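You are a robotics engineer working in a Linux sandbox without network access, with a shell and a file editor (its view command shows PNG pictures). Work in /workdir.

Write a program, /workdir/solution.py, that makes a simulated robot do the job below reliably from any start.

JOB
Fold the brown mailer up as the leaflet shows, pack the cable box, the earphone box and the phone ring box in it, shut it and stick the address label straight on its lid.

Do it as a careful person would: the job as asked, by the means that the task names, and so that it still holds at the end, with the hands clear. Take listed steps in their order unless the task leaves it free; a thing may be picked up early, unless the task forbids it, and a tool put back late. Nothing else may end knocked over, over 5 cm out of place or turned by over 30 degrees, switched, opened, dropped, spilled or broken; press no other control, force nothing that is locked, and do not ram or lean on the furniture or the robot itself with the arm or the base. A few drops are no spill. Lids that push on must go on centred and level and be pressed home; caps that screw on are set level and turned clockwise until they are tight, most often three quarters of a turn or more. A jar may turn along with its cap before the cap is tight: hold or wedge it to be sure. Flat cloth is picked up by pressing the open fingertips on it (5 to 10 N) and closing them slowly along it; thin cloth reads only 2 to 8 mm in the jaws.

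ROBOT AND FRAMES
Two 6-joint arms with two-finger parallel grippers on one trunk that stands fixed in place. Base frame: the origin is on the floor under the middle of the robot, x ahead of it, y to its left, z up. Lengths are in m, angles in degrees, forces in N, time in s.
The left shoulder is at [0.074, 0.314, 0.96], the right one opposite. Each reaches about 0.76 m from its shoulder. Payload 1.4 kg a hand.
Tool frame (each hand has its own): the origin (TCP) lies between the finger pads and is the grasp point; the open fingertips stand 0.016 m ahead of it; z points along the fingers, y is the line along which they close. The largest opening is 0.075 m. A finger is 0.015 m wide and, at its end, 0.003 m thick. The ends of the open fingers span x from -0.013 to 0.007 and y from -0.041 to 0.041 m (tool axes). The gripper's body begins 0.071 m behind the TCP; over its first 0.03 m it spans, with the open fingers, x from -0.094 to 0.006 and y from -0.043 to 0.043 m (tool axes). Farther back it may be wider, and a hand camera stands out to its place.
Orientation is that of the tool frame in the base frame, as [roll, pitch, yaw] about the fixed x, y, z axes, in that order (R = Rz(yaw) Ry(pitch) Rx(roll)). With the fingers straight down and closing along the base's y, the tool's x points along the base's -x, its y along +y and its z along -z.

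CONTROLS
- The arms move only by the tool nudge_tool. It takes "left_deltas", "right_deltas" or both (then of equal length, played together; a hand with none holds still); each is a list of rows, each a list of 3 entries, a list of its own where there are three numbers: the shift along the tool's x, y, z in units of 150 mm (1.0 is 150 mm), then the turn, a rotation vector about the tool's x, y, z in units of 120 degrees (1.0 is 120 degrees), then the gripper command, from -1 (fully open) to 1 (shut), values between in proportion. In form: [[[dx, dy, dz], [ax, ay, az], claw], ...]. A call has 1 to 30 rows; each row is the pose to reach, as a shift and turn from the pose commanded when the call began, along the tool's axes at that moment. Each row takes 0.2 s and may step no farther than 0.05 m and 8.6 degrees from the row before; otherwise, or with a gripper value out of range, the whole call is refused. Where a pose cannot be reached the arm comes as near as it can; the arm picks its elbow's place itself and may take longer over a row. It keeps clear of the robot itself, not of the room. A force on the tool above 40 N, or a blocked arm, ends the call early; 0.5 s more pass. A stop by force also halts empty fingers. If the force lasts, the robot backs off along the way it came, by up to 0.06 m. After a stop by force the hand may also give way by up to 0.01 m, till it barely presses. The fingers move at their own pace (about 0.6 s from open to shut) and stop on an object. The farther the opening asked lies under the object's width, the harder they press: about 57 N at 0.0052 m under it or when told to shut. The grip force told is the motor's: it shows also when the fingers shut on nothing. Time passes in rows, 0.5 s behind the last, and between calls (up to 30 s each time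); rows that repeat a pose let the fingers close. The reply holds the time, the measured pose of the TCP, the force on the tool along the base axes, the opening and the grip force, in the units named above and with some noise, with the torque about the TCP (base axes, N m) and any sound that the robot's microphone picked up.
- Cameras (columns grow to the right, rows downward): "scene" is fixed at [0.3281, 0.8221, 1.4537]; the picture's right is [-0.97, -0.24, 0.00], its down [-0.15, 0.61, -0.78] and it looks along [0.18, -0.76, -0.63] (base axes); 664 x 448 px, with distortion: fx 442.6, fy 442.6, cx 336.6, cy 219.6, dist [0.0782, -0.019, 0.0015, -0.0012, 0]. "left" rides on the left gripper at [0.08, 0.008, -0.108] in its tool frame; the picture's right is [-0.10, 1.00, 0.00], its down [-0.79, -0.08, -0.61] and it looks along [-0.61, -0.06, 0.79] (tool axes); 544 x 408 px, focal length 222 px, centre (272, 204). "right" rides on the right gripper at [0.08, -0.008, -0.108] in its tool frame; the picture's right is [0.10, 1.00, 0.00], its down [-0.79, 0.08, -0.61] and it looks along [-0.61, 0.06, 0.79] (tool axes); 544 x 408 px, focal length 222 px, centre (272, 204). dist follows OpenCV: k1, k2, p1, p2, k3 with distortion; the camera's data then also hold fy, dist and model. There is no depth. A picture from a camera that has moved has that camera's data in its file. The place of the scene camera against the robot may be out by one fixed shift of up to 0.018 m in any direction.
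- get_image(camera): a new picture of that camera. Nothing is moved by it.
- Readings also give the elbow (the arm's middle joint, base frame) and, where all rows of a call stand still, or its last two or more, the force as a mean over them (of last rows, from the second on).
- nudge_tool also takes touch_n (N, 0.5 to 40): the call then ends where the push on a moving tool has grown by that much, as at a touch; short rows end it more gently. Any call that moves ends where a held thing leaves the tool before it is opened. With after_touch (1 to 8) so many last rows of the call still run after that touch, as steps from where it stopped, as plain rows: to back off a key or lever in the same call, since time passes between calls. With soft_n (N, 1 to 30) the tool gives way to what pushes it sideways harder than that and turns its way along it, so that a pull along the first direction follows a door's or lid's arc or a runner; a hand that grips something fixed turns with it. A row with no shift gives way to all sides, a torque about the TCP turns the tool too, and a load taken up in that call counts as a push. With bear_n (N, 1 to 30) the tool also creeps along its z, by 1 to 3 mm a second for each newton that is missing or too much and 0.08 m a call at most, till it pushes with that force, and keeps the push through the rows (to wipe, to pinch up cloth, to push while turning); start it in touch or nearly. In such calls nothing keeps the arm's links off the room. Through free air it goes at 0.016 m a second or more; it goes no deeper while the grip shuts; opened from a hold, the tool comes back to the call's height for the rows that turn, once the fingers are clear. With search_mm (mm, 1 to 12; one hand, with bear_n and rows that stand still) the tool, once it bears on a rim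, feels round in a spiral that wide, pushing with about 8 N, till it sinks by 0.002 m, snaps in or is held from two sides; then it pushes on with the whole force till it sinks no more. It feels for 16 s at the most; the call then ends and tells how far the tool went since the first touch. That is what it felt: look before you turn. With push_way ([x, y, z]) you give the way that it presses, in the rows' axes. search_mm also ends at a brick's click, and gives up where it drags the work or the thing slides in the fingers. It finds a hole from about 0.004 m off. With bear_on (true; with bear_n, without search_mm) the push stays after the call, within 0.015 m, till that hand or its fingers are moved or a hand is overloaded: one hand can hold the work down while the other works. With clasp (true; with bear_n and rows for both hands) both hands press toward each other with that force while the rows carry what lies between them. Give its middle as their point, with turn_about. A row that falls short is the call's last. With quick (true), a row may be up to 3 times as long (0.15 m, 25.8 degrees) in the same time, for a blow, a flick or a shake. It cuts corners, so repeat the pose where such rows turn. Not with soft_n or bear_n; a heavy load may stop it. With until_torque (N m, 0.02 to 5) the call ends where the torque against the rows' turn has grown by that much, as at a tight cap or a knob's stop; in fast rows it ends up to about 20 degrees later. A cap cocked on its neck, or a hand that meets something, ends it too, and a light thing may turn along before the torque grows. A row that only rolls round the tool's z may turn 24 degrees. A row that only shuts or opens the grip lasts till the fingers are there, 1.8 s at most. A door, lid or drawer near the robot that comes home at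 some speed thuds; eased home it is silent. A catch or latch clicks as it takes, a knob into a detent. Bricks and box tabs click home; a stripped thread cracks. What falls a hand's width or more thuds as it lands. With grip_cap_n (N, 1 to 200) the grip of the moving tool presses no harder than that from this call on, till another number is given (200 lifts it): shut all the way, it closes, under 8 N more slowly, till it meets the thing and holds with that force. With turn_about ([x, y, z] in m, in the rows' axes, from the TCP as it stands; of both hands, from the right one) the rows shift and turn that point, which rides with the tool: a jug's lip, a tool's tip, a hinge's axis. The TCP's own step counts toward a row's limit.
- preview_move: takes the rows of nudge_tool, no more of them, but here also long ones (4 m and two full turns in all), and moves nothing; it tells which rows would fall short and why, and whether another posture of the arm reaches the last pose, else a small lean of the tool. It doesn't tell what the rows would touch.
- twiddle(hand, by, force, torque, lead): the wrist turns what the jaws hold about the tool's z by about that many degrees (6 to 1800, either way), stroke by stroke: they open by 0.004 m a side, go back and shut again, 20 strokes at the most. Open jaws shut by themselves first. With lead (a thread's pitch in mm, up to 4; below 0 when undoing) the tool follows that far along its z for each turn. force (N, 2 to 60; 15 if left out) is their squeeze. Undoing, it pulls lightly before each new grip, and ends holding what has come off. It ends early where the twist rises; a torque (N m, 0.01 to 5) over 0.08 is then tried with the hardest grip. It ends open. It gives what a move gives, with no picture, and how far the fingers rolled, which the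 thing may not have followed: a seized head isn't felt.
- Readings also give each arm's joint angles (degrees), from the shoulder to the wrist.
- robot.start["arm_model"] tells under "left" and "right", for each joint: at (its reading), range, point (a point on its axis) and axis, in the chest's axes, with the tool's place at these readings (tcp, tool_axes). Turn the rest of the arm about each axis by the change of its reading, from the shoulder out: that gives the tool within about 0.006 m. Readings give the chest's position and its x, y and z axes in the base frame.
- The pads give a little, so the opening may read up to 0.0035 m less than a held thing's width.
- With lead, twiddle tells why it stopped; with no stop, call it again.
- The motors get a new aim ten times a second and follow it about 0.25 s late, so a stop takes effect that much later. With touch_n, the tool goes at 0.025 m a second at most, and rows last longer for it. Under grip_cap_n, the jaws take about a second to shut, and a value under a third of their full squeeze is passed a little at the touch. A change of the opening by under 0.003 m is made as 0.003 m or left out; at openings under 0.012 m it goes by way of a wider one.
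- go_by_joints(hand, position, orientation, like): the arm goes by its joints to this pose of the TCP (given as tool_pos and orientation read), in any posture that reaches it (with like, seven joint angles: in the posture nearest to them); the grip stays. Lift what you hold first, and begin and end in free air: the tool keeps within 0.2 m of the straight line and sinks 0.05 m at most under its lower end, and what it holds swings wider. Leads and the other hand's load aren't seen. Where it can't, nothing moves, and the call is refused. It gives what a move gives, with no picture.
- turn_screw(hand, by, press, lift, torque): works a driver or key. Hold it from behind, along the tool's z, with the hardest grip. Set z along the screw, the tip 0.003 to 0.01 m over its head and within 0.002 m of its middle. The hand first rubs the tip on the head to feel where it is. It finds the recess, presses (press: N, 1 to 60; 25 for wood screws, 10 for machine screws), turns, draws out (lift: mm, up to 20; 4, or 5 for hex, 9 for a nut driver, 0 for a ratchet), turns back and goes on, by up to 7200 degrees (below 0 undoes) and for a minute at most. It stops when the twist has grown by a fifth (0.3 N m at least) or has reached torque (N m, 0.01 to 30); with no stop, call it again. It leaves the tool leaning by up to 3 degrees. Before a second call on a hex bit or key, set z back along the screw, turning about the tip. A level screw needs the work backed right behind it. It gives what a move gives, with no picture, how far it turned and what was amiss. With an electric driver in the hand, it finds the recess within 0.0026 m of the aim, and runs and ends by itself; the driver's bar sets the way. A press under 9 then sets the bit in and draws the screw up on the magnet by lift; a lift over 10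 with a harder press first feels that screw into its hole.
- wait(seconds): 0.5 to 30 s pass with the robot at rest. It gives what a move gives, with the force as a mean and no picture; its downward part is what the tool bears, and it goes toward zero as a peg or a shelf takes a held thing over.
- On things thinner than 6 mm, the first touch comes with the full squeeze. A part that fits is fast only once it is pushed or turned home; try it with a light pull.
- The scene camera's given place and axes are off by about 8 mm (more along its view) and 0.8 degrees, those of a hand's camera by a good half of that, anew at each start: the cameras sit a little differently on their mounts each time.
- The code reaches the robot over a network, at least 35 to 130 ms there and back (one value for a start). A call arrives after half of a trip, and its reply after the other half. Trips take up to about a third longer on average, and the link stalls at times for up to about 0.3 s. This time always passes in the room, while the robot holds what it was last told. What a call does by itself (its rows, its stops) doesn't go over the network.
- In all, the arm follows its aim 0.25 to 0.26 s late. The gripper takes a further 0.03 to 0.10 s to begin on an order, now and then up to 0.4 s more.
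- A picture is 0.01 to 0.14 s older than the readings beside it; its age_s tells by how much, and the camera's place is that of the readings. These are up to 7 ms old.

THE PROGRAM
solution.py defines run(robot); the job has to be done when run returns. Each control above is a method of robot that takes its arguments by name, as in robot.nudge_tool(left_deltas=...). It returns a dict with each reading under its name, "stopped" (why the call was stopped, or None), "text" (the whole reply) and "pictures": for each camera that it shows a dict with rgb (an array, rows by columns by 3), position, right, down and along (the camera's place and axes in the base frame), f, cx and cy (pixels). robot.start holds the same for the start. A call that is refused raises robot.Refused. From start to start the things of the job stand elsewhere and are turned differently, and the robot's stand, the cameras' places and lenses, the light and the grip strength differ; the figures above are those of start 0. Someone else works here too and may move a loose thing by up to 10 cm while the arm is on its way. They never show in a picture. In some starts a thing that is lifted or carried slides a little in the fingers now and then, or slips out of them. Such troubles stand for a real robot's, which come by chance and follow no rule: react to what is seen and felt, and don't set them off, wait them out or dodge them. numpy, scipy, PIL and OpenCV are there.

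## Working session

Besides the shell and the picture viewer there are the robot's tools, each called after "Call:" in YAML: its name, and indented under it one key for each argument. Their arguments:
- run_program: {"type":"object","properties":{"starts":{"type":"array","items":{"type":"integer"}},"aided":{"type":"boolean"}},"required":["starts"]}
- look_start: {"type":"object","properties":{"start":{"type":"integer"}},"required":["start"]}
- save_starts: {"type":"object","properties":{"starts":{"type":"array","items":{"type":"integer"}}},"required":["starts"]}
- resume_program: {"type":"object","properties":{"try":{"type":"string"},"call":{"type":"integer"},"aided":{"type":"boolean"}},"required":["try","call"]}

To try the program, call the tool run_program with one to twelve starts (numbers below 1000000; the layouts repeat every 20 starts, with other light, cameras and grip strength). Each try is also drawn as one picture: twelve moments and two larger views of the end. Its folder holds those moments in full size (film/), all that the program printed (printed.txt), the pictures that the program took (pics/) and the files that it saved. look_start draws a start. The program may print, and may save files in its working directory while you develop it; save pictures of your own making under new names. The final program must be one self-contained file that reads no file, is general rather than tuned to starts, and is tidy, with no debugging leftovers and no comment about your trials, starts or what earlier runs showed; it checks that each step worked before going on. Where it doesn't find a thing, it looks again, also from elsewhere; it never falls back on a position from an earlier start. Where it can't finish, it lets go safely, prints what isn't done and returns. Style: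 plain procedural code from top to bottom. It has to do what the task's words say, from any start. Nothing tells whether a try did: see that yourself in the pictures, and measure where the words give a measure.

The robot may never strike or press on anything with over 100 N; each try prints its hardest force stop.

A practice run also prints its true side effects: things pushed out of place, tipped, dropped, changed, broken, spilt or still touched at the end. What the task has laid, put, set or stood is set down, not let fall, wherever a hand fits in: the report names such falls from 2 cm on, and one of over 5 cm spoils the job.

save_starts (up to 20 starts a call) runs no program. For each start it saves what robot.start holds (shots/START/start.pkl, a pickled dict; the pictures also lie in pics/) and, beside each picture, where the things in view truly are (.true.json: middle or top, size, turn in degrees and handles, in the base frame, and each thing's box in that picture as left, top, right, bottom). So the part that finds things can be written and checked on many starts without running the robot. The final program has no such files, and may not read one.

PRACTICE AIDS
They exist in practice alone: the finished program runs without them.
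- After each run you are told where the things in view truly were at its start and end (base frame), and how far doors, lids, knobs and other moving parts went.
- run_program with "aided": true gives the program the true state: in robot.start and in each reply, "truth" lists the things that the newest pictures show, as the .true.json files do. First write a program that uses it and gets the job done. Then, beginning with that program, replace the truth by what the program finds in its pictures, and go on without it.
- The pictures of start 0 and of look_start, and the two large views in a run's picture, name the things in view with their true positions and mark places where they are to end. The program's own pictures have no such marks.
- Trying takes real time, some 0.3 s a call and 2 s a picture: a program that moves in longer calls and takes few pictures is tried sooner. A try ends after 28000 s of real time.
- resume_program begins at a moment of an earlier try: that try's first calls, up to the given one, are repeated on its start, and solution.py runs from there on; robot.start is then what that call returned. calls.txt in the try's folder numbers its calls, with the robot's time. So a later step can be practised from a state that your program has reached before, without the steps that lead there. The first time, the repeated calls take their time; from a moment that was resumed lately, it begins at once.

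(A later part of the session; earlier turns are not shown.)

```bash
cd /workdir; cat src/f_walls.py
```

```text
"## Getting ready"
def calibrate():
    """Learn the cameras' and joints' errors from the fingers and from the flat mailer."""
    park(*HANDS,width=75); views=pictures(*CAMERAS)
    for view in views[:2]:
        first=S.robot.start['pictures'][view.camera]['rgb']
        S.mounts[view.camera]=find_mount(view.camera,view.picture|{'rgb':np.maximum(view.picture['rgb'],first)})
    for view in views: learn_wood(view)
    result=locate('mailer','right',lambda more:find_blank(views+more[:1])); adopt(result); work_at(*result.x[:3])
    for spot,heading,pitch,lean in(((150,-20,130),30,15,0),((170,50,120),75,35,0),((140,20,110),0,12,35)):
        place=S.place; work_at(np.clip(place[0],330,400),place[1],-90)
        aims={h:[aim(h,np.multiply(spot,(s,1,1)),hand(heading*s,pitch,lean*s))] for h,s in SIDE.items()}
        work_at(*place); move(aims,step=45); look()
    park(*HANDS)
def note_obstacle(name,frames,*span): S.obstacles[name]=blocks(span,origin=frames[1][0],R=frames[0][0])
def survey():
    """Find what stands round the mailer."""
    note_obstacle('feeder',standing(locate('label','right',find_label).x),-62,62,-40,105,-75,3)
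    note_obstacle('tray',standing(locate('tray','left',find_tray).x),-127,127,-77,77,0,21)
    note_obstacle('leaflet',leaning(locate('leaflet','right',find_leaflet).x),-212,212,-5,300,-30,3)
    park(*HANDS); look()
def clearance(points,place):
    """How far points of the mailer are from the other things when it stands at this place."""
    return point_gap(points@rot(Z,place[2]).T+[*place[:2],TABLE_TOP],joined(*S.obstacles.values()))
def clear_place(xs,ys,yaws,fold,hardest):
    """The place with the most room for the mailer and for the hardest aims of the next steps."""
    points,now=sheet(S.fold|fold),S.place
    def margins(place):
        work_at(*place); found=[1.5*clearance(points,place),30-abs(place[0]-xs[0])/6-abs(place[2]+90)/2,40-abs(place[1])/10]
        return found+[min(room(h,goal,60)) for h,goal in hardest()] if found[0]>0 else[found[0]-99]
    place=best(itertools.product(xs,ys,yaws),margins); work_at(*now)
    return np.array(place,float)
def drag(goal):
    """Slide the flat mailer to a place under two fingers."""
    start=S.place
    def margins(option):
        (x,y),heading,pitch=option; found=[x]
        for place in(goal,start):
            work_at(*place); aims={h:aim(h,(x*s,y,3),hand(heading*s,pitch),force=-8*Z) for h,s in SIDE.items()}
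            found+=room('left',aims['left'],0)+room('right',aims['right'],0,[arm_blocks('left',*aims['left'].pose,0)])
        return found
    (x,y),heading,pitch=best(itertools.product(((100,10),(100,75),(100,165)),(20,45,70),(10,20,30)),margins); work_at(*start)
    def both(height,**push): return {h:[aim(h,(x*s,y,height),hand(heading*s,pitch),0,**push)] for h,s in SIDE.items()}
    move(both(90),step=40); look()
    if np.linalg.norm(S.place-start)>8: return
    move(both(12),step=40); move(both(3,force=-8*Z),step=4)
    start=S.place; poses={h:where(h) for h in HANDS}; paths={h:[] for h in HANDS}
    routes=[start+(goal-start)*np.linspace(1/8,1,8)[:,None]**power for power in itertools.product((1,.5,2),repeat=3)]; points=sheet(S.fold)
    for place in best(routes,lambda route:[min(clearance(points,place),15) for place in route]):
        last=S.place; work_at(*place)
        for h,(p,R) in poses.items():
            way=8*(np.r_[place[:2]-last[:2],0]+(rot(Z,place[2])-rot(Z,last[2]))@p)@work_frame()[1]
            paths[h].append(aim(h,p,R,force=4.5*way/(np.linalg.norm(way)+3)-8*Z))
    move(paths,step=12); move({h:[aim(h,where(h)[0]+up*Z,where(h)[1]) for up in(3,100)] for h in HANDS},step=25); look()
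def square_up():
    def hardest(): return [('right',goal) for goal in(aim('right',(88,228,2),hand(0,17,50)),aim('right',(50,228,10),hand(0,25,8)),under_flap(136,1),over_flap(30,220))]
    goal=clear_place(range(335,270,-10),range(-120,120,10),(-90,-100,-110),{},hardest)
    for _ in range(5):
        if(abs(S.place-goal)<(8,8,3)).all(): break
        drag(goal)
    require((abs(S.place-goal)<(15,15,6)).all(),'the mailer does not lie square'); park(*HANDS)
"## Back and front walls"
def lifted(angle):
    """The folds when the flap is pushed up and the back wall follows."""
    return {'back':angle,'lid':min(9,.55*angle),'flap':0}
def under_flap(angle,push):
    return touch('right','flap',(45,228),lifted(angle) if push else{'back':angle},hand(0,np.clip(20-angle/5,-5,20),50),push,drag=-push*X)
def lift_flap():
    """Raise the flap off the table by the friction of one finger against its edge."""
    h,tip,squeeze='right',fingertip(-1,60),-5.5*X
    def at_edge(angle,pitch,force,lift=0,level=1.5):
        p=on('flap',72.5,228,fold=lifted(angle))
        return aim(h,p+(level-1.5)*Z,hand(0,pitch+min(angle,22),8),60,tip,force+lift*unit(np.cross(X,p-[0,51.5,1.5])))
    pitch=best(range(10,31,5),lambda pitch:room(h,at_edge(0,pitch,squeeze),60)[:1]+[60-pitch]); R=hand(0,pitch,8)
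    pin('left',[(x,38,75) for x in(-45,-65,-90)],30,-squeeze[:2]/2,[at_edge(angle,pitch,squeeze) for angle in(0,30)],[lifted(30)],-500,60,[0])
    go(h,aim(h,(80,228,55),R,60,tip),step=40); look(); trim=settle(h,np.array([80,228,12.]),R,60,tip)*[1,1,0]
    go(h,aim(h,trim+[80,228,-4],R,60,tip),step=4); edge=np.array([72.5,228,where(h,tip)[0][2]]); give=compliance(h,edge,R,tip)[2]
    go(h,aim(h,edge,R,60,tip,squeeze-Z*(give@squeeze+3)/give[2]),step=8); go(h,at_edge(0,pitch,squeeze,0,edge[2]),step=5)
    go(h,*[at_edge(angle,pitch,squeeze,.5,edge[2]) for angle in range(5,31,5)],step=25); rest(10)
    go(h,at_edge(30,pitch,5*X)); unpin('left'); go(h,aim(h,(170,205,110),hand(0,17,50),0)); look({'back':9,'lid':0},{'back':0})
    require(S.fold['back']>5,'the flap did not come up')
def push_flap():
    """Reach under the flap and push it up."""
    h='right'; angle=S.fold['back']; p=on('flap',0,228)*[1,1,0]+2*Z; R=hand(0,20-angle/5,50); go(h,aim(h,p+[100,0,70],R,0))
    pin('left',[(-65,0,55)],24,(0,1),[under_flap(a,1) for a in(50,78)],[lifted(80)])
    go(h,aim(h,p+88*X,R),aim(h,p+48*X,R),step=12); go(h,*[under_flap(a,1) for a in np.linspace(angle+12,78,6)],step=25); rest(10)
    go(h,*[under_flap(a,0) for a in(60,45,28)],step=40); unpin('left'); look({'back':40},{'back':angle})
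    require(S.fold['back']>28,'the back wall did not come up')
def pin_side(path,folds): pin('left',[(-175,5,75),(-190,5,75)],23,(0,.5),path,[lifted(angle) for angle in(90,110,125,137)]+folds,headings=[90])
def fold_back():
    h='right'; angle=S.fold['back']; pin_side([under_flap(136,1)],[])
    go(h,under_flap(angle-20,0)); go(h,*[under_flap(a,1) for a in np.linspace(angle,136,7)]); rest(15)
    go(h,*[under_flap(a,0) for a in(115,90,62)],step=40); p,R=where(h); go(h,aim(h,p+70*X,R)); unpin('left'); park('left')
    look({'back':78},{'back':angle}); require(S.fold['back']>66,'the back wall does not stand')
def over_flap(angle,spot,away=0):
    return touch('right','flap',(0,spot),{'back':angle,'lid':0},hand(0,np.interp(angle,(35,85),(28,18)),20),0,60,away=away,face=-1)
def rock():
    """Tip the mailer onto its back wall, so that the front wall sticks up."""
    h='right'; angle=S.fold['back']+.7*S.fold['lid']
    go(h,aim(h,(120,-20,225),hand(0,14,25),60),over_flap(angle+8,262,35),over_flap(angle+8,241,5))
    go(h,*[over_flap(a,np.interp(a,(30,angle),(220,238))) for a in np.linspace(angle,30,6)],step=12)
    go(h,aim(h,where(h)[0]+[60,0,100],hand(0,28,25)),aim(h,(150,0,250),hand(60,20))); look({'rock':angle-6},{'rock':0})
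    require(S.fold['rock']>55,'the mailer did not tip over')
def fold_front():
    """Hold the front wall and bring the base down again, which folds the wall."""
    h='right'
    if S.fold['rock']<55: rock()
    take_wall(h); go(h,holding(h,{'rock':58}),step=15); start=S.place; goal=clear_place((385,378),range(-120,120,10),(-90,-100),{'rock':0,'front':100},lambda:[(h,under_flap(130,1)),*side_aims('left')]); path=[]
    for tilt,angle,t in((50,14,0),(40,32,.1),(30,48,.35),(20,64,.6),(10,80,.85),(0,100,1)):
        work_at(*start+t*(goal-start)); path.append(holding(h,{'rock':tilt,'front':angle},-1.5*Z))
    go(h,*path,step=12); rest(3); S.fold['rock']=0; look({'front':100})
    require(S.fold['front']>75,'the front wall did not fold')
def press_back():
    """Crease the back wall far over, so that it stands upright afterward."""
    h='right'; angle=S.fold['back']-10; R=hand(30,0,30)
    down=[touch(h,name,(30,spot),{'back':a},R,push,drag=-.4*push*rot(X,a)@Y) for name,spot,a,push in(('flap',228,128,1),('lid',180,129,1),('lid',135,130,1.2),('back',90,131,2))]
    go(h,aim(h,(160,20,170),hand(0,15,40),0),aim(h,on('flap',45,228,fold={'back':angle})+[70,8,0],hand(0,10,50)),under_flap(angle,0))
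    go(h,*[under_flap(a,1) for a in np.linspace(angle+12,120,5)]); go(h,*down,step=15)
    go(h,*[touch(h,'back',(30,96),{'back':a},R,push) for a,push in((140,6),(150,14),(156,22))],step=8); rest(25)
    go(h,*down[::-1],*[under_flap(a,0) for a in(115,95,80)],step=25); p,R=where(h); go(h,aim(h,p+80*X,R))
    look({'back':96,'lid':3,'left back ear':-44,'right back ear':-44},{'left back ear':-15,'right back ear':-15})
def press_front():
    h='right'; R=hand(90,20,-20); angle=S.fold['front']
    def wall(a,push,away=0): return touch(h,'front',(10,-92),{'front':a},R,push,away=away)
    go(h,aim(h,(170,-30,180),hand(45,15,20)),aim(h,(10,-115,85),R,0),wall(angle,0,14),step=15)
    go(h,*[wall(a,3+a/45) for a in np.linspace(angle+10,135,7)],step=10); rest(10)
    go(h,*[wall(a,0) for a in(115,90,60)],step=15); go(h,aim(h,where(h)[0]+70*Z,R)); S.fold['front']=69
def press_walls():
    pin_side([under_flap(130,1),wall_grip('right',0)],[lifted(155)])
    if S.grips: free_wall('right'); look({'front':55})
    if S.fold['back']<89: press_back()
    if S.fold['front']<64: press_front()
    unpin('left'); go('left',aim('left',(-150,-20,150),hand(-45,25))); look({'front':S.fold['front']})
    require(S.fold['back']>87 and S.fold['front']>55,'the front and back walls do not stand')
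"## Side walls"
"# How a hand is turned as it sweeps an ear in, as (ear's angle, heading, pitch, lean)."
EAR_SWEEPS={'back':np.array([(-44,0,5,48),(0,0,8,48),(45,10,32,45),(90,28,32,45),(130,15,38,42),(160,0,38,40)]),'front':np.array([(0,-30,15,30),(45,-18,28,33),(90,0,30,32)])}
def side_aims(h):
    s=SIDE[h]
    return [(h,aim(h,p,R)) for p,R in(((225*s,-8,15),hand(0,10,48*s)),((125*s,100,60),hand(0,5,48*s)),((125*s,-60,35),hand(30*s,15,30*s)),((85*s,-5,20),hand(0,33)))]
def steady(h,front):
    """Hold the front wall with this hand alone, at the given angle."""
    take_wall(h); free_wall(OTHER[h]); go(h,holding(h,{'front':front},-2*Z)); S.fold['front']=front
def carry(h,goal):
    go(h,holding(h,{'up':6})); work_at(*goal); go(h,holding(h,{'up':6}),holding(h,{},-2*Z),step=15); look()
def fold_ear(h,end):
    s=SIDE[h]; name='%s %s ear'%(h,end); sweep=EAR_SWEEPS[end]
    def R(a):
        heading,pitch,lean=[np.interp(a,sweep[:,0],column) for column in sweep.T[1:]]
        return hand(-heading*s,pitch,lean*s)
    def ear(a,push,away=0): return touch(h,name,(116*s,75 if end=='back' else -75),{name:a},R(a),push,away=away)
    go(h,aim(h,on(name,116*s,75 if end=='back' else -75)+[85*s,0,70],R(S.fold[name]),0),step=25); look(); angle=S.fold[name]
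    go(h,ear(angle,0,12),step=25); go(h,*[ear(a,np.interp(a,(90,160),(2,4))) for a in np.linspace(angle+10,166,12)],step=12); rest(10)
    go(h,*[ear(a,0) for a in(130,100,75)],step=15); p,R=where(h); go(h,aim(h,p+[45*s,-15,70],R)); look({name:100,'back':80},{name:angle,'back':S.fold['back']},{name:60})
    require(S.fold[name]>75,'the %s does not stay in'%name)
def fold_ears(h):
    steady(OTHER[h],82 if h=='left' else 90)
    if h=='right': park(h); carry('left',clear_place((385,378),range(0,190,10),(-90,-100),{},lambda:side_aims(h)))
    for end in('back','front'):
        if S.fold['%s %s ear'%(h,end)]<75: fold_ear(h,end)
def crease_side(h):
    """Roll the box toward a side wall, which the table then bends up."""
    o,s,name=OTHER[h],SIDE[h],h+' outer'; front=82 if h=='left' else 90; park(h); steady(o,front)
    go(o,*[holding(o,{'roll':a*s},-1.5*Z) for a in(10,20,30,40)],step=12); rest(10)
    go(o,*[holding(o,{'roll':a*s,'front':front if a else 91},-2*Z) for a in(28,15,0)],step=15); S.fold['front']=90
    go(h,aim(h,(225*s,-8,115),hand(0,10,48*s),0),step=40); look({name:22},{name:3})
    require(S.fold[name]>12,'the %s side did not come up'%h)
def lift_side(h,tip):
    s,outer,inner=SIDE[h],h+' outer',h+' inner'; angle=S.fold[outer]; x,_,z=on(inner,187*s,-8)
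    def R(a): return hand(0,np.interp(a,(20,70),(10,33)),s*np.interp(a,(20,90),(48,20)))
    go(h,*[aim(h,(x+out*s,-8,height),R(angle),0) for out,height in((42,z+90),(42,max(z-22,6)),(0,max(z-22,6)))],step=25)
    stages=[(a,0) for a in np.linspace(angle+8,55,4)]+[(61,14),(67,25),(73,36),(78,46),(83,56),(88,66)]
    go(h,*[touch(h,inner,(187*s,-8),{outer:a},R(a),1,width,tip(width)) for a,width in stages],step=15)
def roll_side(h):
    """Stand a side wall up, roll its inner wall over the ears and pinch the two until the tabs lock."""
    s,outer,top,inner=SIDE[h],h+' outer',h+' top',h+' inner'; R=hand(0,33); steady(OTHER[h],90)
    def tip(width): return fingertip(s,width)
    lift_side(h,tip)
    go(h,*[touch(h,inner,(187*s,-5),{outer:90,top:.7*a,inner:.3*a},hand(0,33,s*np.interp(a,(20,90),(20,10))),2.5,66,tip(66)) for a in(10,25,40,60,80,95)],step=10)
    down=((55,55,38,4),(62,48,29,5),(63,36,28,5),(62,22,29,4),(62,16,29,3))
    go(h,*[aim(h,(x*s,-5,z),hand(0,33,s*np.interp(z,(40,55),(0,10))),width,tip(width),(-s,0,-push)) for x,z,width,push in down for _ in range(2)],step=6)
    go(h,*[aim(h,((90-width/2)*s,-5,z),R,width,force=-push*Z) for width,z,push in((22,17,1),(16,19,0),(0,22,0)) for _ in range(2)])
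    p=np.array([85*s,-5,22]); go(h,*[aim(h,p,R,0)]*2); pinched=6<opening(h)<13
    for push in(0,20)*pinched: go(h,aim(h,p,R,force=-push*Z),step=6,grip_cap_n=7)
    p=where(h)[0]; go(h,aim(h,p,R),*[aim(h,p,R,40)]*2,grip_cap_n=200); go(h,aim(h,(80*s,-15,90),hand(0,28,10*s)))
    look({outer:90,top:88,inner:90},{outer:60,top:60,inner:30})
    require(S.fold[outer]>82 and S.fold[top]+S.fold[inner]>160,'the %s side wall did not lock'%h)
    R=hand(0,25,45*s); go(h,aim(h,(76*s,-10,75),R,0))
    for push in(3,8): go(h,aim(h,(76*s,-10,54),R,force=-push*Z),step=6); rest(1)
    go(h,aim(h,(90*s,-10,90),R)); look({top:88,inner:92})
```

```bash
cd /workdir; cat src/g_pack.py src/h_lid.py src/i_run.py harness.py mk.sh
```

```text
"## Packing"
"# Each box: its colour, its size, whether it is taken by its ends, how far ahead of the fingers its middle is, its place in the mailer and the hand's pitch there."
ITEMS={'cable box':(blue_mask,(80,40,16),False,0,(-38,8),34),'earphone box':(white_mask,(62,42,17),True,7,(23,28),42),'phone ring box':(orange_mask,(50,40,16),True,3,(23,-11),24)}
def ready_box():
    """Stand the box where it can be packed and its lid can be worked from both sides."""
    def hardest():
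        aims=[('right',aim('right',(20,70,200),hand(90,45),tip=fingertip(1,60))),('left',aim('left',(23,-14,8),hand(0,28))),('left',aim('left',(23,12,8),hand(0,42)))]
        for h,s in SIDE.items():
            p,R=on_lid_edge(h); aims+=[(h,aim(h,p-90*R[:,2],R)),(h,aim(h,p,hand(90*s,72)))]
        return aims
    park('right'); take_wall('left'); carry('left',clear_place((385,400),range(30,80,10),(-90,-100,-80),{},hardest)); free_wall('left'); park('left'); look()
def pick(name):
    """Take a box with the left hand; returns its middle and its axes in the tool frame."""
    h='left'; mask,size,ends,ahead,_,wanted=ITEMS[name]; width=size[not ends]
    found=locate(name,h,lambda views:find_block(views,mask,size,4,range(190,700,9),range(0,620,9),range(0,180,15))).x
    def margins(option):
        work_at(*found[:2],option[0]); R=hand(0,option[1])
        return [min(room(h,aim(h,p+up,R),width+20)[:2]) for up in(0*Z,30*Z-50*R[:,2])]+[60-2*abs(option[1]-wanted)]
    for _ in range(4):
        p=np.array([0,-ahead,found[3]+6])
        yaw,pitch=best([(found[2]+turn-90*ends,pitch) for turn in(-90,90) for pitch in range(wanted-20,38,5)],margins)
        work_at(*found[:2],yaw); R=hand(0,pitch); high=aim(h,p+30*Z-50*R[:,2],R,min(width+24,75))
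        go(h,high,step=40); go(h,aim(h,p+30*Z,R),step=20)
        result=find_block(pictures(h,'scene'),mask,size,4,around(found[0],108,9),around(found[1],108,9),range(0,180,15))
        dbg(judge_thing(name,result))
        require(result.good,'the %s was not seen from close by'%name); adopt(result)
        change=result.x-found; change[2]=(change[2]+90)%180-90; found=found+change
        if np.linalg.norm(change[:3])<10: break
        go(h,high)
    work_at(*found[:2],yaw+change[2]); p[2]=found[3]+6; trim=settle(h,p+20*Z,R); go(h,aim(h,p+trim*[1,1,0],R),step=8)
    go(h,*[aim(h,p+trim*[1,1,0],R,0)]*2,grip_cap_n=12); tool,axes=where(h,0*Z)
    require(abs(opening(h)-width+1)<4,'the %s is not between the fingers'%name)
    go(h,aim(h,p+30*Z,R),aim(h,p+50*Z-40*R[:,2],R),step=25)
    return ((found[3]+size[2]/2)*Z-tool)@axes*[1,0,1],axes.T@rot(Z,90*(not ends))
def held_block(name,middle,axes):
    """Measure how a box sits in the left hand now."""
    mask,size=ITEMS[name][:2]; view,=pictures('left'); p,R=camera_pose(view); R=R@S.mounts['left'][1].T; p=p-R@S.mounts['left'][0]
    def place(x):
        turn=R@rot(Y,x[2])@axes
        return turn[None],(p+R@(middle+[x[0],0,x[1]])-turn[:,2]*size[2]/2)[None],[camera_pose(view)]
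    result=fit([view],[mask(view)],block_shape(*size),place,np.zeros(3),np.diag([4.,2,5])**2,(24,14,8)); x=result.x
    dbg(judge_held(name,result))
    return (middle+[x[0],0,x[1]],rot(Y,x[2])@axes) if result.found>=6 else(middle,axes)
def pack(name):
    h='left'; _,size,ends,_,(x,y),pitch=ITEMS[name]; width=size[not ends]; home=S.place
    try: middle,axes=pick(name)
    finally: work_at(*home)
    R=hand(0,pitch,-4*np.sign(x)*(y>0)); side=aim(h,(-230,-30,130),hand(0,20))
    go(h,side,aim(h,(x,-30,125),R),step=40); require(opening(h)>width-6,'the %s slipped out'%name); look()
    middle,axes=held_block(name,middle,axes); p=np.array([x,y,4+abs(R@axes)[2]@size/2])
    go(h,aim(h,p+70*Z-10*Y,R,tip=middle),step=20); go(h,*[aim(h,p+step,R,tip=middle) for step in((0,-10,17),(0,-2,3),(0,0,0))],step=10)
    require(opening(h)>width-6,'the %s slipped out'%name)
    go(h,*[aim(h,p+step,R,width+6,middle) for step in((0,0,0),(0,0,0),(0,0,20),(0,-30-y,110))],step=20,grip_cap_n=200); look()
    require(is_packed(name),'the %s does not lie in its place'%name); go(h,side,step=40)
def is_packed(name):
    mask,size,ends,_,spot,_=ITEMS[name]; origin,frame=work_frame(); wanted=np.r_[(origin+frame@[*spot,0])[:2],S.place[2]+90*(not ends),3]
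    result=fit_thing(pictures('left'),mask,block_shape(*size),standing,wanted,[5,5,6,1],(18,10,6))
    dbg(judge_thing(name,result))
    return result.found>=8 and(abs(result.x-wanted)<(12,12,20,6)).all()
"## Lid"
def on_lid_edge(h,z=1.5,spot=152): return on('lid',61*SIDE[h],spot,z),hand(90*SIDE[h],65)
def hold_lid(h):
    if h in S.grips: return
    s=SIDE[h]; p,R=on_lid_edge(h); go(h,aim(h,(200*s,20,140),hand(60*s,40),50),aim(h,p-88*R[:,2],R)); look()
    p,R=on_lid_edge(h); go(h,aim(h,p,R),step=15); go(h,*[aim(h,p,R,0)]*3)
    require(1.2<opening(h)<6,'the lid is not between the fingers'); note_grip(h,'lid')
def swing(h,name,finger,tip,angle,end,push,most,stride):
    """Fold a panel of the lid; the push follows how far the finger trails, and the other hand pushes back."""
    parent,point,axis,_=PANELS[name]; hinge,axis=on(parent,*point),frames_at({})[parent][0]@axis
    o=OTHER[h]; hold,hold_axes=where(o); reached=angle; origin,frame=work_frame()
    for _ in range(20):
        angle=min(angle+stride,max(reached+2*stride,angle),end); goal=finger(angle,push); p=(goal.pose[0]+goal.pose[1]@tip-origin)@frame
        force=-.7*push*frames_at({name:angle})[name][0][:,2]*[1,1,0]
        move({h:[goal],o:[aim(o,hold,hold_axes,force=force,moment=np.cross(p-hold,force))]},step=12)
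        (now,axes),(other,other_axes)=where(h,tip),where(o)
        wanted,got=np.cross(axis,p-hinge),np.cross(axis,hold+hold_axes@other_axes.T@(now-other)-hinge)
        lag=np.arctan2(np.cross(got,wanted)@axis,wanted@got); reached=angle-np.degrees(lag)
        push=np.clip(push+(.6 if lag>0 else .1)*lag*np.linalg.norm(wanted)**3/(wanted@compliance(h,p,axes,tip)@wanted),0,most)
        if angle==end and reached>end-15: break
    return aim(o,hold,hold_axes)
def fold_flap():
    h,R,tip='right',hand(90,45),fingertip(1,60); hold_lid('left')
    def finger(a,push,away=0): return touch(h,'flap',(20,246),{'flap':a},R,push,60,tip,away)
    go(h,aim(h,(180,20,170),hand(60,30),60,tip),aim(h,(160,78,195),R,60,tip)); look(); angle=S.fold['flap']
    go(h,finger(angle,0,16)); go(h,finger(angle+8,3),step=12); calm=swing(h,'flap',finger,tip,angle+8,108,8,16,17); rest(4)
    move({h:[finger(95,4),finger(80,1),finger(62,0),finger(55,0,20)],'left':[calm]},step=12); go(h,aim(h,(160,50,200),R,60,tip),step=25)
    look({'flap':64},{'flap':25}); require(S.fold['flap']>52,'the flap does not stay folded')
def release_lid(h):
    if h not in S.grips: return
    del S.grips[h]; s,name=SIDE[h],h+' wing'; p,R=where(h); axes=frames_at({})['lid'][0]
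    if S.fold[name]<120: go(h,*[aim(h,p,R,40)]*2,aim(h,p-88*R[:,2],R),step=20)
    else: go(h,*[aim(h,p,R,25)]*2,aim(h,p+axes@[15*s,4,10],R,60),aim(h,p+axes@[72*s,42,10],R),step=10); S.fold[name]=103
def fold_wing(h):
    """Swing a wing round and pinch it against the lid; the hand keeps that hold."""
    s,name=SIDE[h],h+' wing'; tip=fingertip(s,60); hold_lid(OTHER[h]); release_lid(h)
    def R(a): return hand(90*s,np.interp(a,(40,120),(52,70)))
    def finger(a,push,away=0): return touch(h,name,(112*s,158),{name:a},R(a),push,60,tip,away)
    go(h,aim(h,(170*s,75,135),R(0),60,tip)); look(); angle=S.fold[name]
    go(h,finger(angle,0,12)); calm=swing(h,name,finger,tip,angle,135,3.5,10,23); p,axes=on_lid_edge(h,3,164 if h=='left' else 152)
    move({h:[aim(h,p-s*width/6*X,axes,width) for width in(45,30,30,18,18,0,0,0)],OTHER[h]:[calm]},step=10)
    require(3.2<opening(h)<8,'the %s is not pinched against the lid'%name); S.fold[name]=175; note_grip(h,'lid'); look()
def tuck_lid():
    """Bring the lid down with the wings inside the walls, and push the flap in behind the front wall."""
    h,o='left','right'; release_lid(o); p,R=where(h); hinge=on('lid',0,109.3); angle=S.fold['lid']; pusher=hand(58,62)
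    def lid(a,push=0):
        turn=rot(X,a-angle); q=hinge+turn@(p-hinge); force=-.8*push*Y
        moment=min(a/20,1)*250*X+np.cross(hinge-q,-5*Z)*X+np.cross(on('flap',0,240,fold={'lid':a,'flap':112})-q,force)
        return aim(h,q,turn@R,force=force-5*Z,moment=moment)
    def flap(a,bend,push,away=0): return touch(o,'flap',(0,np.interp(a,(52,67),(246,234))),{'lid':a,'flap':bend},pusher,push,away=away)
    def margins(place):
        work_at(*place)
        return [slack(h,*goal.command) for goal in(lid(51),lid(67),lid(67,6.5))]
    start=S.place; goal=np.array(best([(max(405,start[0]),start[1],yaw) for yaw in range(-122,-80,3)],margins)); path=[]
    for a in(5,15,25,35,44,51): work_at(*start+(goal-start)*a/51); path.append(lid(a))
    go(h,*path,step=10); S.fold['lid']=51; go(o,aim(o,(150,-80,140),hand(70,40),0),aim(o,(35,-85,125),pusher)); go(o,flap(51,S.fold['flap'],0,10),step=12)
    for a,bend,push in((51,75,2),(51,88,4.5),(51,100,5.5),(51,110,6),(52,120,6),(56,120,6),(60,120,6.5),(64,118,6.5),(67,115,6.5)):
        move({h:[lid(a,push)],o:[flap(a,bend,push)]},step=6)
    move({h:[lid(67)],o:[flap(67,100,0,14)]},step=6); go(o,aim(o,(20,-60,125),hand(65,55)),step=12); look({'lid':67,'flap':102},{'flap':64})
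    require(S.fold['flap']>82,'the flap is not behind the front wall')
def shut_lid():
    h,o,R='right','left',hand(70,45); tuck_lid()
    def lid(a,push,away=0): return touch(h,'lid',(5,190),{'lid':a},R,push,away=away)
    go(h,lid(S.fold['lid'],0,20),lid(S.fold['lid'],3.5),step=12); p,axes=where(o); del S.grips[o]
    go(o,*[aim(o,p,axes,14)]*2,aim(o,p-25*axes[:,2],axes),aim(o,(-115,-5,90),rot(X,50)@hand(-90,55)),step=8); go(o,aim(o,(-170,-5,120),hand(-80,35)))
    for a,push in((74,4),(80,4.5),(86,5),(90,7),(90,12)): go(h,lid(a,push),step=6)
    rest(3); go(h,lid(90,0),aim(h,where(h)[0]+[30,0,80],R),step=10); rest(5); S.fold['left wing']=100; look({'lid':90,'flap':95},{'lid':70})
    require(S.fold['lid']+S.fold['back']>175,'the lid does not stay shut')
"## Label"
def flat_grip(tilt):
    """Orientation of a hand that pinches a level sheet from the front right."""
    z=rot(Z,130)@rot(Y,tilt)@X; x=unit(np.cross(Z,z))
    return np.array([x,np.cross(z,x),z]).T
LABEL_GRIP=np.array([6,-30,0])
def take_label():
    h,back='right',rot(Z,-50)@X; found=locate('label',h,find_label).x; p=LABEL_GRIP+77*Z
    for _ in range(3):
        work_at(*found[:3]); go(h,aim(h,p+45*back+70*Z,hand(40,25),50,PAD),step=35)
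        result=find_block(pictures(h,'scene'),label_mask,(56,78,1),74,around(found[0],108,9),around(found[1],108,9),around(-90,30,15))
        dbg(judge_thing('label',result))
        require(result.good,'the label was not seen from close by'); adopt(result); moved=np.linalg.norm(result.x-found)>12; found=result.x
        if not moved: break
    work_at(*found[:3]); R=flat_grip(best((22,25,28),lambda tilt:room(h,aim(h,p+34*back,flat_grip(tilt),50,PAD),50)[:2]+[60-2*tilt]))
    go(h,aim(h,p+38*back+10*Z,R,50,PAD),step=35); trim=settle(h,p+34*back,R,50,PAD)
    go(h,aim(h,p+trim,R,50,PAD),step=10); go(h,*[aim(h,p+trim,R,width,PAD) for width in(30,15,0,0)])
    go(h,aim(h,p+12*Z,R,0,PAD),step=4); go(h,*[aim(h,p+step,R,0,PAD) for step in((0,-15,35),(0,-30,80))],step=12)
def stick_label():
    h,o='right','left'; home=S.place
    try: take_label()
    finally: work_at(*home)
    middle=np.array([15,2,61]); p=middle+LABEL_GRIP; finger=hand(-90,43)
    tilt=best(range(14,30,2),lambda tilt:room(h,aim(h,p+6*Z,flat_grip(tilt),0,PAD),14)[:2]+[112-3*tilt]); R=flat_grip(tilt); back=rot(Z,-50)@X
    move({h:[aim(h,p+step,R,0,PAD) for step in((110,0,110),(0,0,55))],o:[aim(o,(-110,10,130),finger,0)]}); look()
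    for height in(30,21,14,8): trim=settle(h,p+height*Z-back*(height-8)/8,R,0,PAD)
    spot=middle+[-12,20,0]; p=p+trim+14*Z; go(o,aim(o,spot+15*Z,finger),step=25); go(o,aim(o,spot,finger,force=-6*Z),step=4)
    go(h,*[aim(h,p,R,14,PAD)]*2); go(h,aim(h,p+32*back+3*Z,R,14,PAD),step=4); go(h,aim(h,p+32*back+[60,20,50],R,14,PAD),step=20)
    go(o,aim(o,spot+12*Z,finger),step=8)
    for x,y in((15,25),(15,0),(-15,-5),(-15,-28),(15,-28)):
        spot=middle+[x,y,0]; go(o,aim(o,spot+12*Z,finger),aim(o,spot,finger,force=-5*Z),aim(o,spot+12*Z,finger),step=6)
    park(h); go(o,aim(o,(-60,0,140),finger),step=25); look()
"## The job"
STEPS=[(calibrate,),(survey,),(square_up,),(lift_flap,),(push_flap,),(fold_back,),(fold_front,),(press_walls,),*[(step,h) for h in HANDS for step in(fold_ears,crease_side,roll_side)],(ready_box,),*[(pack,name) for name in ITEMS],(fold_flap,),(fold_wing,'right'),(fold_wing,'left'),(shut_lid,),(stick_label,)]
def begin(robot):
    vars(S).update(robot=robot,reading=robot.start,aims={},clicked=False,grips={},fold=dict.fromkeys(FOLDS,0),mounts={},wood={},obstacles={})
    S.errors={camera:np.zeros(6) for camera in CAMERAS}; S.usual=np.zeros(18); S.doubt=np.diag(np.r_[[1.2]*12,[8]*3,[.7]*3]**2); work_at(0,0,0)
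    for h in HANDS: stand_still(h)
# development hooks: truth comparison, saving of state and pictures
import glob,pickle,os,sys,time,traceback
np.set_printoptions(precision=1,suppress=True,linewidth=200)
D=SimpleNamespace(n=0,truth={},shots=[],step=0,key=None,tag='')
TRUE={'front wall':'front','back wall':'back','lid':'lid','tuck flap':'flap'}
for _h in HANDS:
    for _a,_b in(('front ear','front ear'),('back ear','back ear'),('outer wall','outer'),('wall top','top'),('inner wall','inner'),('lid wing','wing')): TRUE[_h+' '+_a]=_h+' '+_b
_print=print
def print(*a,**k):
    if 'mk.sh' in globals().get('BUILT',''):
        with open('log.txt','a') as f: _print(*a,file=f)
        if str(a[0]).startswith(('TROUBLE','real','Not done')): _print(*a)
    else: _print(*a,**k)
def short(n): return n if ' ' not in n else ''.join(w[0] for w in n.split())
def dbg(*a): pass
def audit(*a): pass
def note(name,r):
    D.n+=1
    if name in('nudge_tool','wait'):
        f=sys._getframe(2)
        while f.f_code.co_name in('go','move','rest','settle','_rest'): f=f.f_back
        T=getattr(D,'trace',None)
        if T is None: T=D.trace=open('trace.txt','w',1)
        try: _print(D.n,'%s:%d'%(f.f_code.co_name,f.f_lineno),*['%s %s F%s w%.1f'%(h[0],where(h)[0].round().astype(int),(np.array(r[h+'_ft_force'])@work_frame()[1]).round().astype(int),opening(h)) for h in HANDS],file=T)
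        except Exception: pass
    if r.get('heard'): print('   heard',r['heard'])
    if r.get('stopped'): print('   stop',r['stopped'][:70])
    new={TRUE.get(t['name'][13:],t['name']):dict(t,t=D.n) for t in r.get('truth',[])}; D.truth.update(new)
    if 'brown mailer' in new and new['brown mailer']['tilt']<2:
        b=new['brown mailer']
        for n,kids,e in(('back',('lid','left back ear','right back ear'),Y),('front',('left front ear','right front ear'),-Y),('left outer',('left top',),-X),('right outer',('right top',),X)):
            k=next((k for k in kids if k in new),None)
            if n not in new and k:
                p=(np.array(new[k]['pivot'])-b['centre'])@rot(Z,b['yaw'])*1000; D.truth[n]=dict(t=D.n,now=(np.degrees(np.arctan2(p[2],p@e-(51.5 if e[1] else 88.3)))+90)%360-90)
def state(): return pickle.loads(pickle.dumps({k:v for k,v in vars(S).items() if k not in('robot','clues','reading')}))
def keep(views):
    f=sys._getframe(2); chain=[]
    while f and f.f_code.co_name not in('run','attempt') and len(chain)<3: chain.append(f.f_code.co_name); f=f.f_back
    D.tag='<'.join(chain)
    D.shots.append(dict(tag=D.tag,n=D.n,pics={v.camera:v.picture for v in views},read={k:v for k,v in S.reading.items() if k not in('pictures','truth','text')},truth=dict(D.truth),S=state(),args={k:v for k,v in sys._getframe(2).f_locals.items() if k in('expected','others')}))
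def true_place(T):
    b=T['brown mailer']; pose=np.r_[np.array(b['centre'][:2])*1000,b['yaw']]
    if b['tilt']>30: pose[:2]+=(rot(Z,b['yaw'])@Y)[:2]*51.5*(np.cos(np.radians(b['tilt']))-1)
    return pose,b['tilt']
def verdict(result,T,n):
    out=['%d/%d'%(result.found,result.missed)]; fold=dict(zip(FOLDS,result.x[3:]))
    if 'brown mailer' not in T: return out+[result.x[:3].round(),*['%s=%.0f'%(short(k),v) for k,v in fold.items() if abs(v)>8]]
    pose,tilt=true_place(T); out+=[pose.round().astype(int),'e',(result.x[:3]-pose).round().astype(int)]
    if tilt>1: out.append('tilt=%.0f(%+.0f)'%(tilt,fold['rock']-tilt))
    for k in HINGES:
        if k in T and T[k]['t']>n-4:
            d=fold[k]-T[k]['now']; old=D.__dict__.setdefault('shown',{})
            if abs(d)>4 or abs(T[k]['now']-old.get(k,0))>4: out.append('%s=%.0f(%+.0f)'%(short(k),T[k]['now'],d)); old[k]=T[k]['now']
    return out
def judge(result,views): print(' ',len(D.shots)-1,D.tag[5:25],*verdict(result,D.truth,D.n),'' if result.good else 'BAD')
def judge_thing(name,result):
    t=D.truth.get({'label':'address label','mailer':'brown mailer'}.get(name,name)); x=result.x[:3]
    e=x-[t['centre'][0]*1000,t['centre'][1]*1000,t['yaw']] if t else 0*x; e[2]=(e[2]+90)%180-90
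    print(' ',len(D.shots)-1,name,'%d/%d'%(result.found,result.missed),result.x[:4].round().astype(int),*(['e',e.round().astype(int),'tilt',t['tilt']] if t else []),'' if result.good else 'BAD')
def judge_held(name,result): print(' ',len(D.shots)-1,'held',name,'%d/%d'%(result.found,result.missed),result.x)
def peek(tag=''):
    views=pictures('scene'); T=D.truth
    if 'brown mailer' in T:
        pose,tilt=true_place(T); print('   peek',len(D.shots)-1,tag,pose.round().astype(int),'z%.0f tilt %.0f'%(T['brown mailer']['centre'][2]*1000,tilt),*['%s=%.0f'%(short(k),T[k]['now']) for k in HINGES if k in T and T[k]['t']==D.n and abs(T[k]['now']-S.fold[k])>4])
_rest=rest
def rest(t):
    _rest(t)
    if t>=4 and 'brown mailer' in D.truth: peek(sys._getframe(1).f_code.co_name)
def checkpoint(k,name):
    call('wait',seconds=.5); D.step=k; print('== %d %s call %d t %.0f'%(k,name,D.n,S.reading['clock']))
    pickle.dump((state(),D.n,k,D.truth),open('/workdir/st/n_%.2f_%.0f_%.0f.pkl'%(S.reading['clock'],*1000*np.array(S.reading['chest position'][:2])),'wb'))
def restore(robot):
    begin(robot); note('start',robot.start); D.n=0
    if robot.start['clock']<.4: return 0
    def off(f): 
        a=pickle.load(open(f,'rb'))[0]['aims']
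        return sum(np.linalg.norm(a[h].pose[0]-read_pose(h,robot.start)[0]) for h in HANDS)
    fs=[f for f in glob.glob('/workdir/st/n_*.pkl') if abs(float(f.split('_')[1])-robot.start['clock'])<.26]
    f=min(fs,key=lambda f:abs(float(f.split('_')[1])-robot.start['clock'])*100+off(f)); st,D.n,k,D.truth=pickle.load(open(f,'rb')); vars(S).update(st); print('resumed',f)
    return k
def dev_run(robot,last=99,retry=False):
    first=restore(robot); t0=time.time()
    try:
        for k,(step,*a) in enumerate(STEPS):
            if first<=k<=last: checkpoint(k,' '.join([step.__name__,*a])); attempt(step,*a) if retry else step(*a)
        checkpoint(min(last+1,len(STEPS)),'end')
        if last>=len(STEPS)-1: park(*HANDS)
    except Trouble as e: print('TROUBLE',D.step,e,[f.name for f in traceback.extract_tb(e.__traceback__)][1:5]); pictures(*CAMERAS)
    finally: pickle.dump(D.shots,open('shots.pkl','wb')); print('real %.0f s, began %s'%(time.time()-t0,time.strftime('%H:%M:%S',time.gmtime(t0))))
#!/bin/bash
# usage: mk.sh "args of dev_run"
cd /workdir; mkdir -p snap; n=snap/$(date +%d%H%M%S).py; cat src/[a-z]_*.py harness.py > $n; echo "BUILT='mk.sh'" >> $n; echo "def run(robot): dev_run(robot,$1)" >> $n; cp $n solution.py; python3 -c "import ast;ast.parse(open('solution.py').read())"
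```

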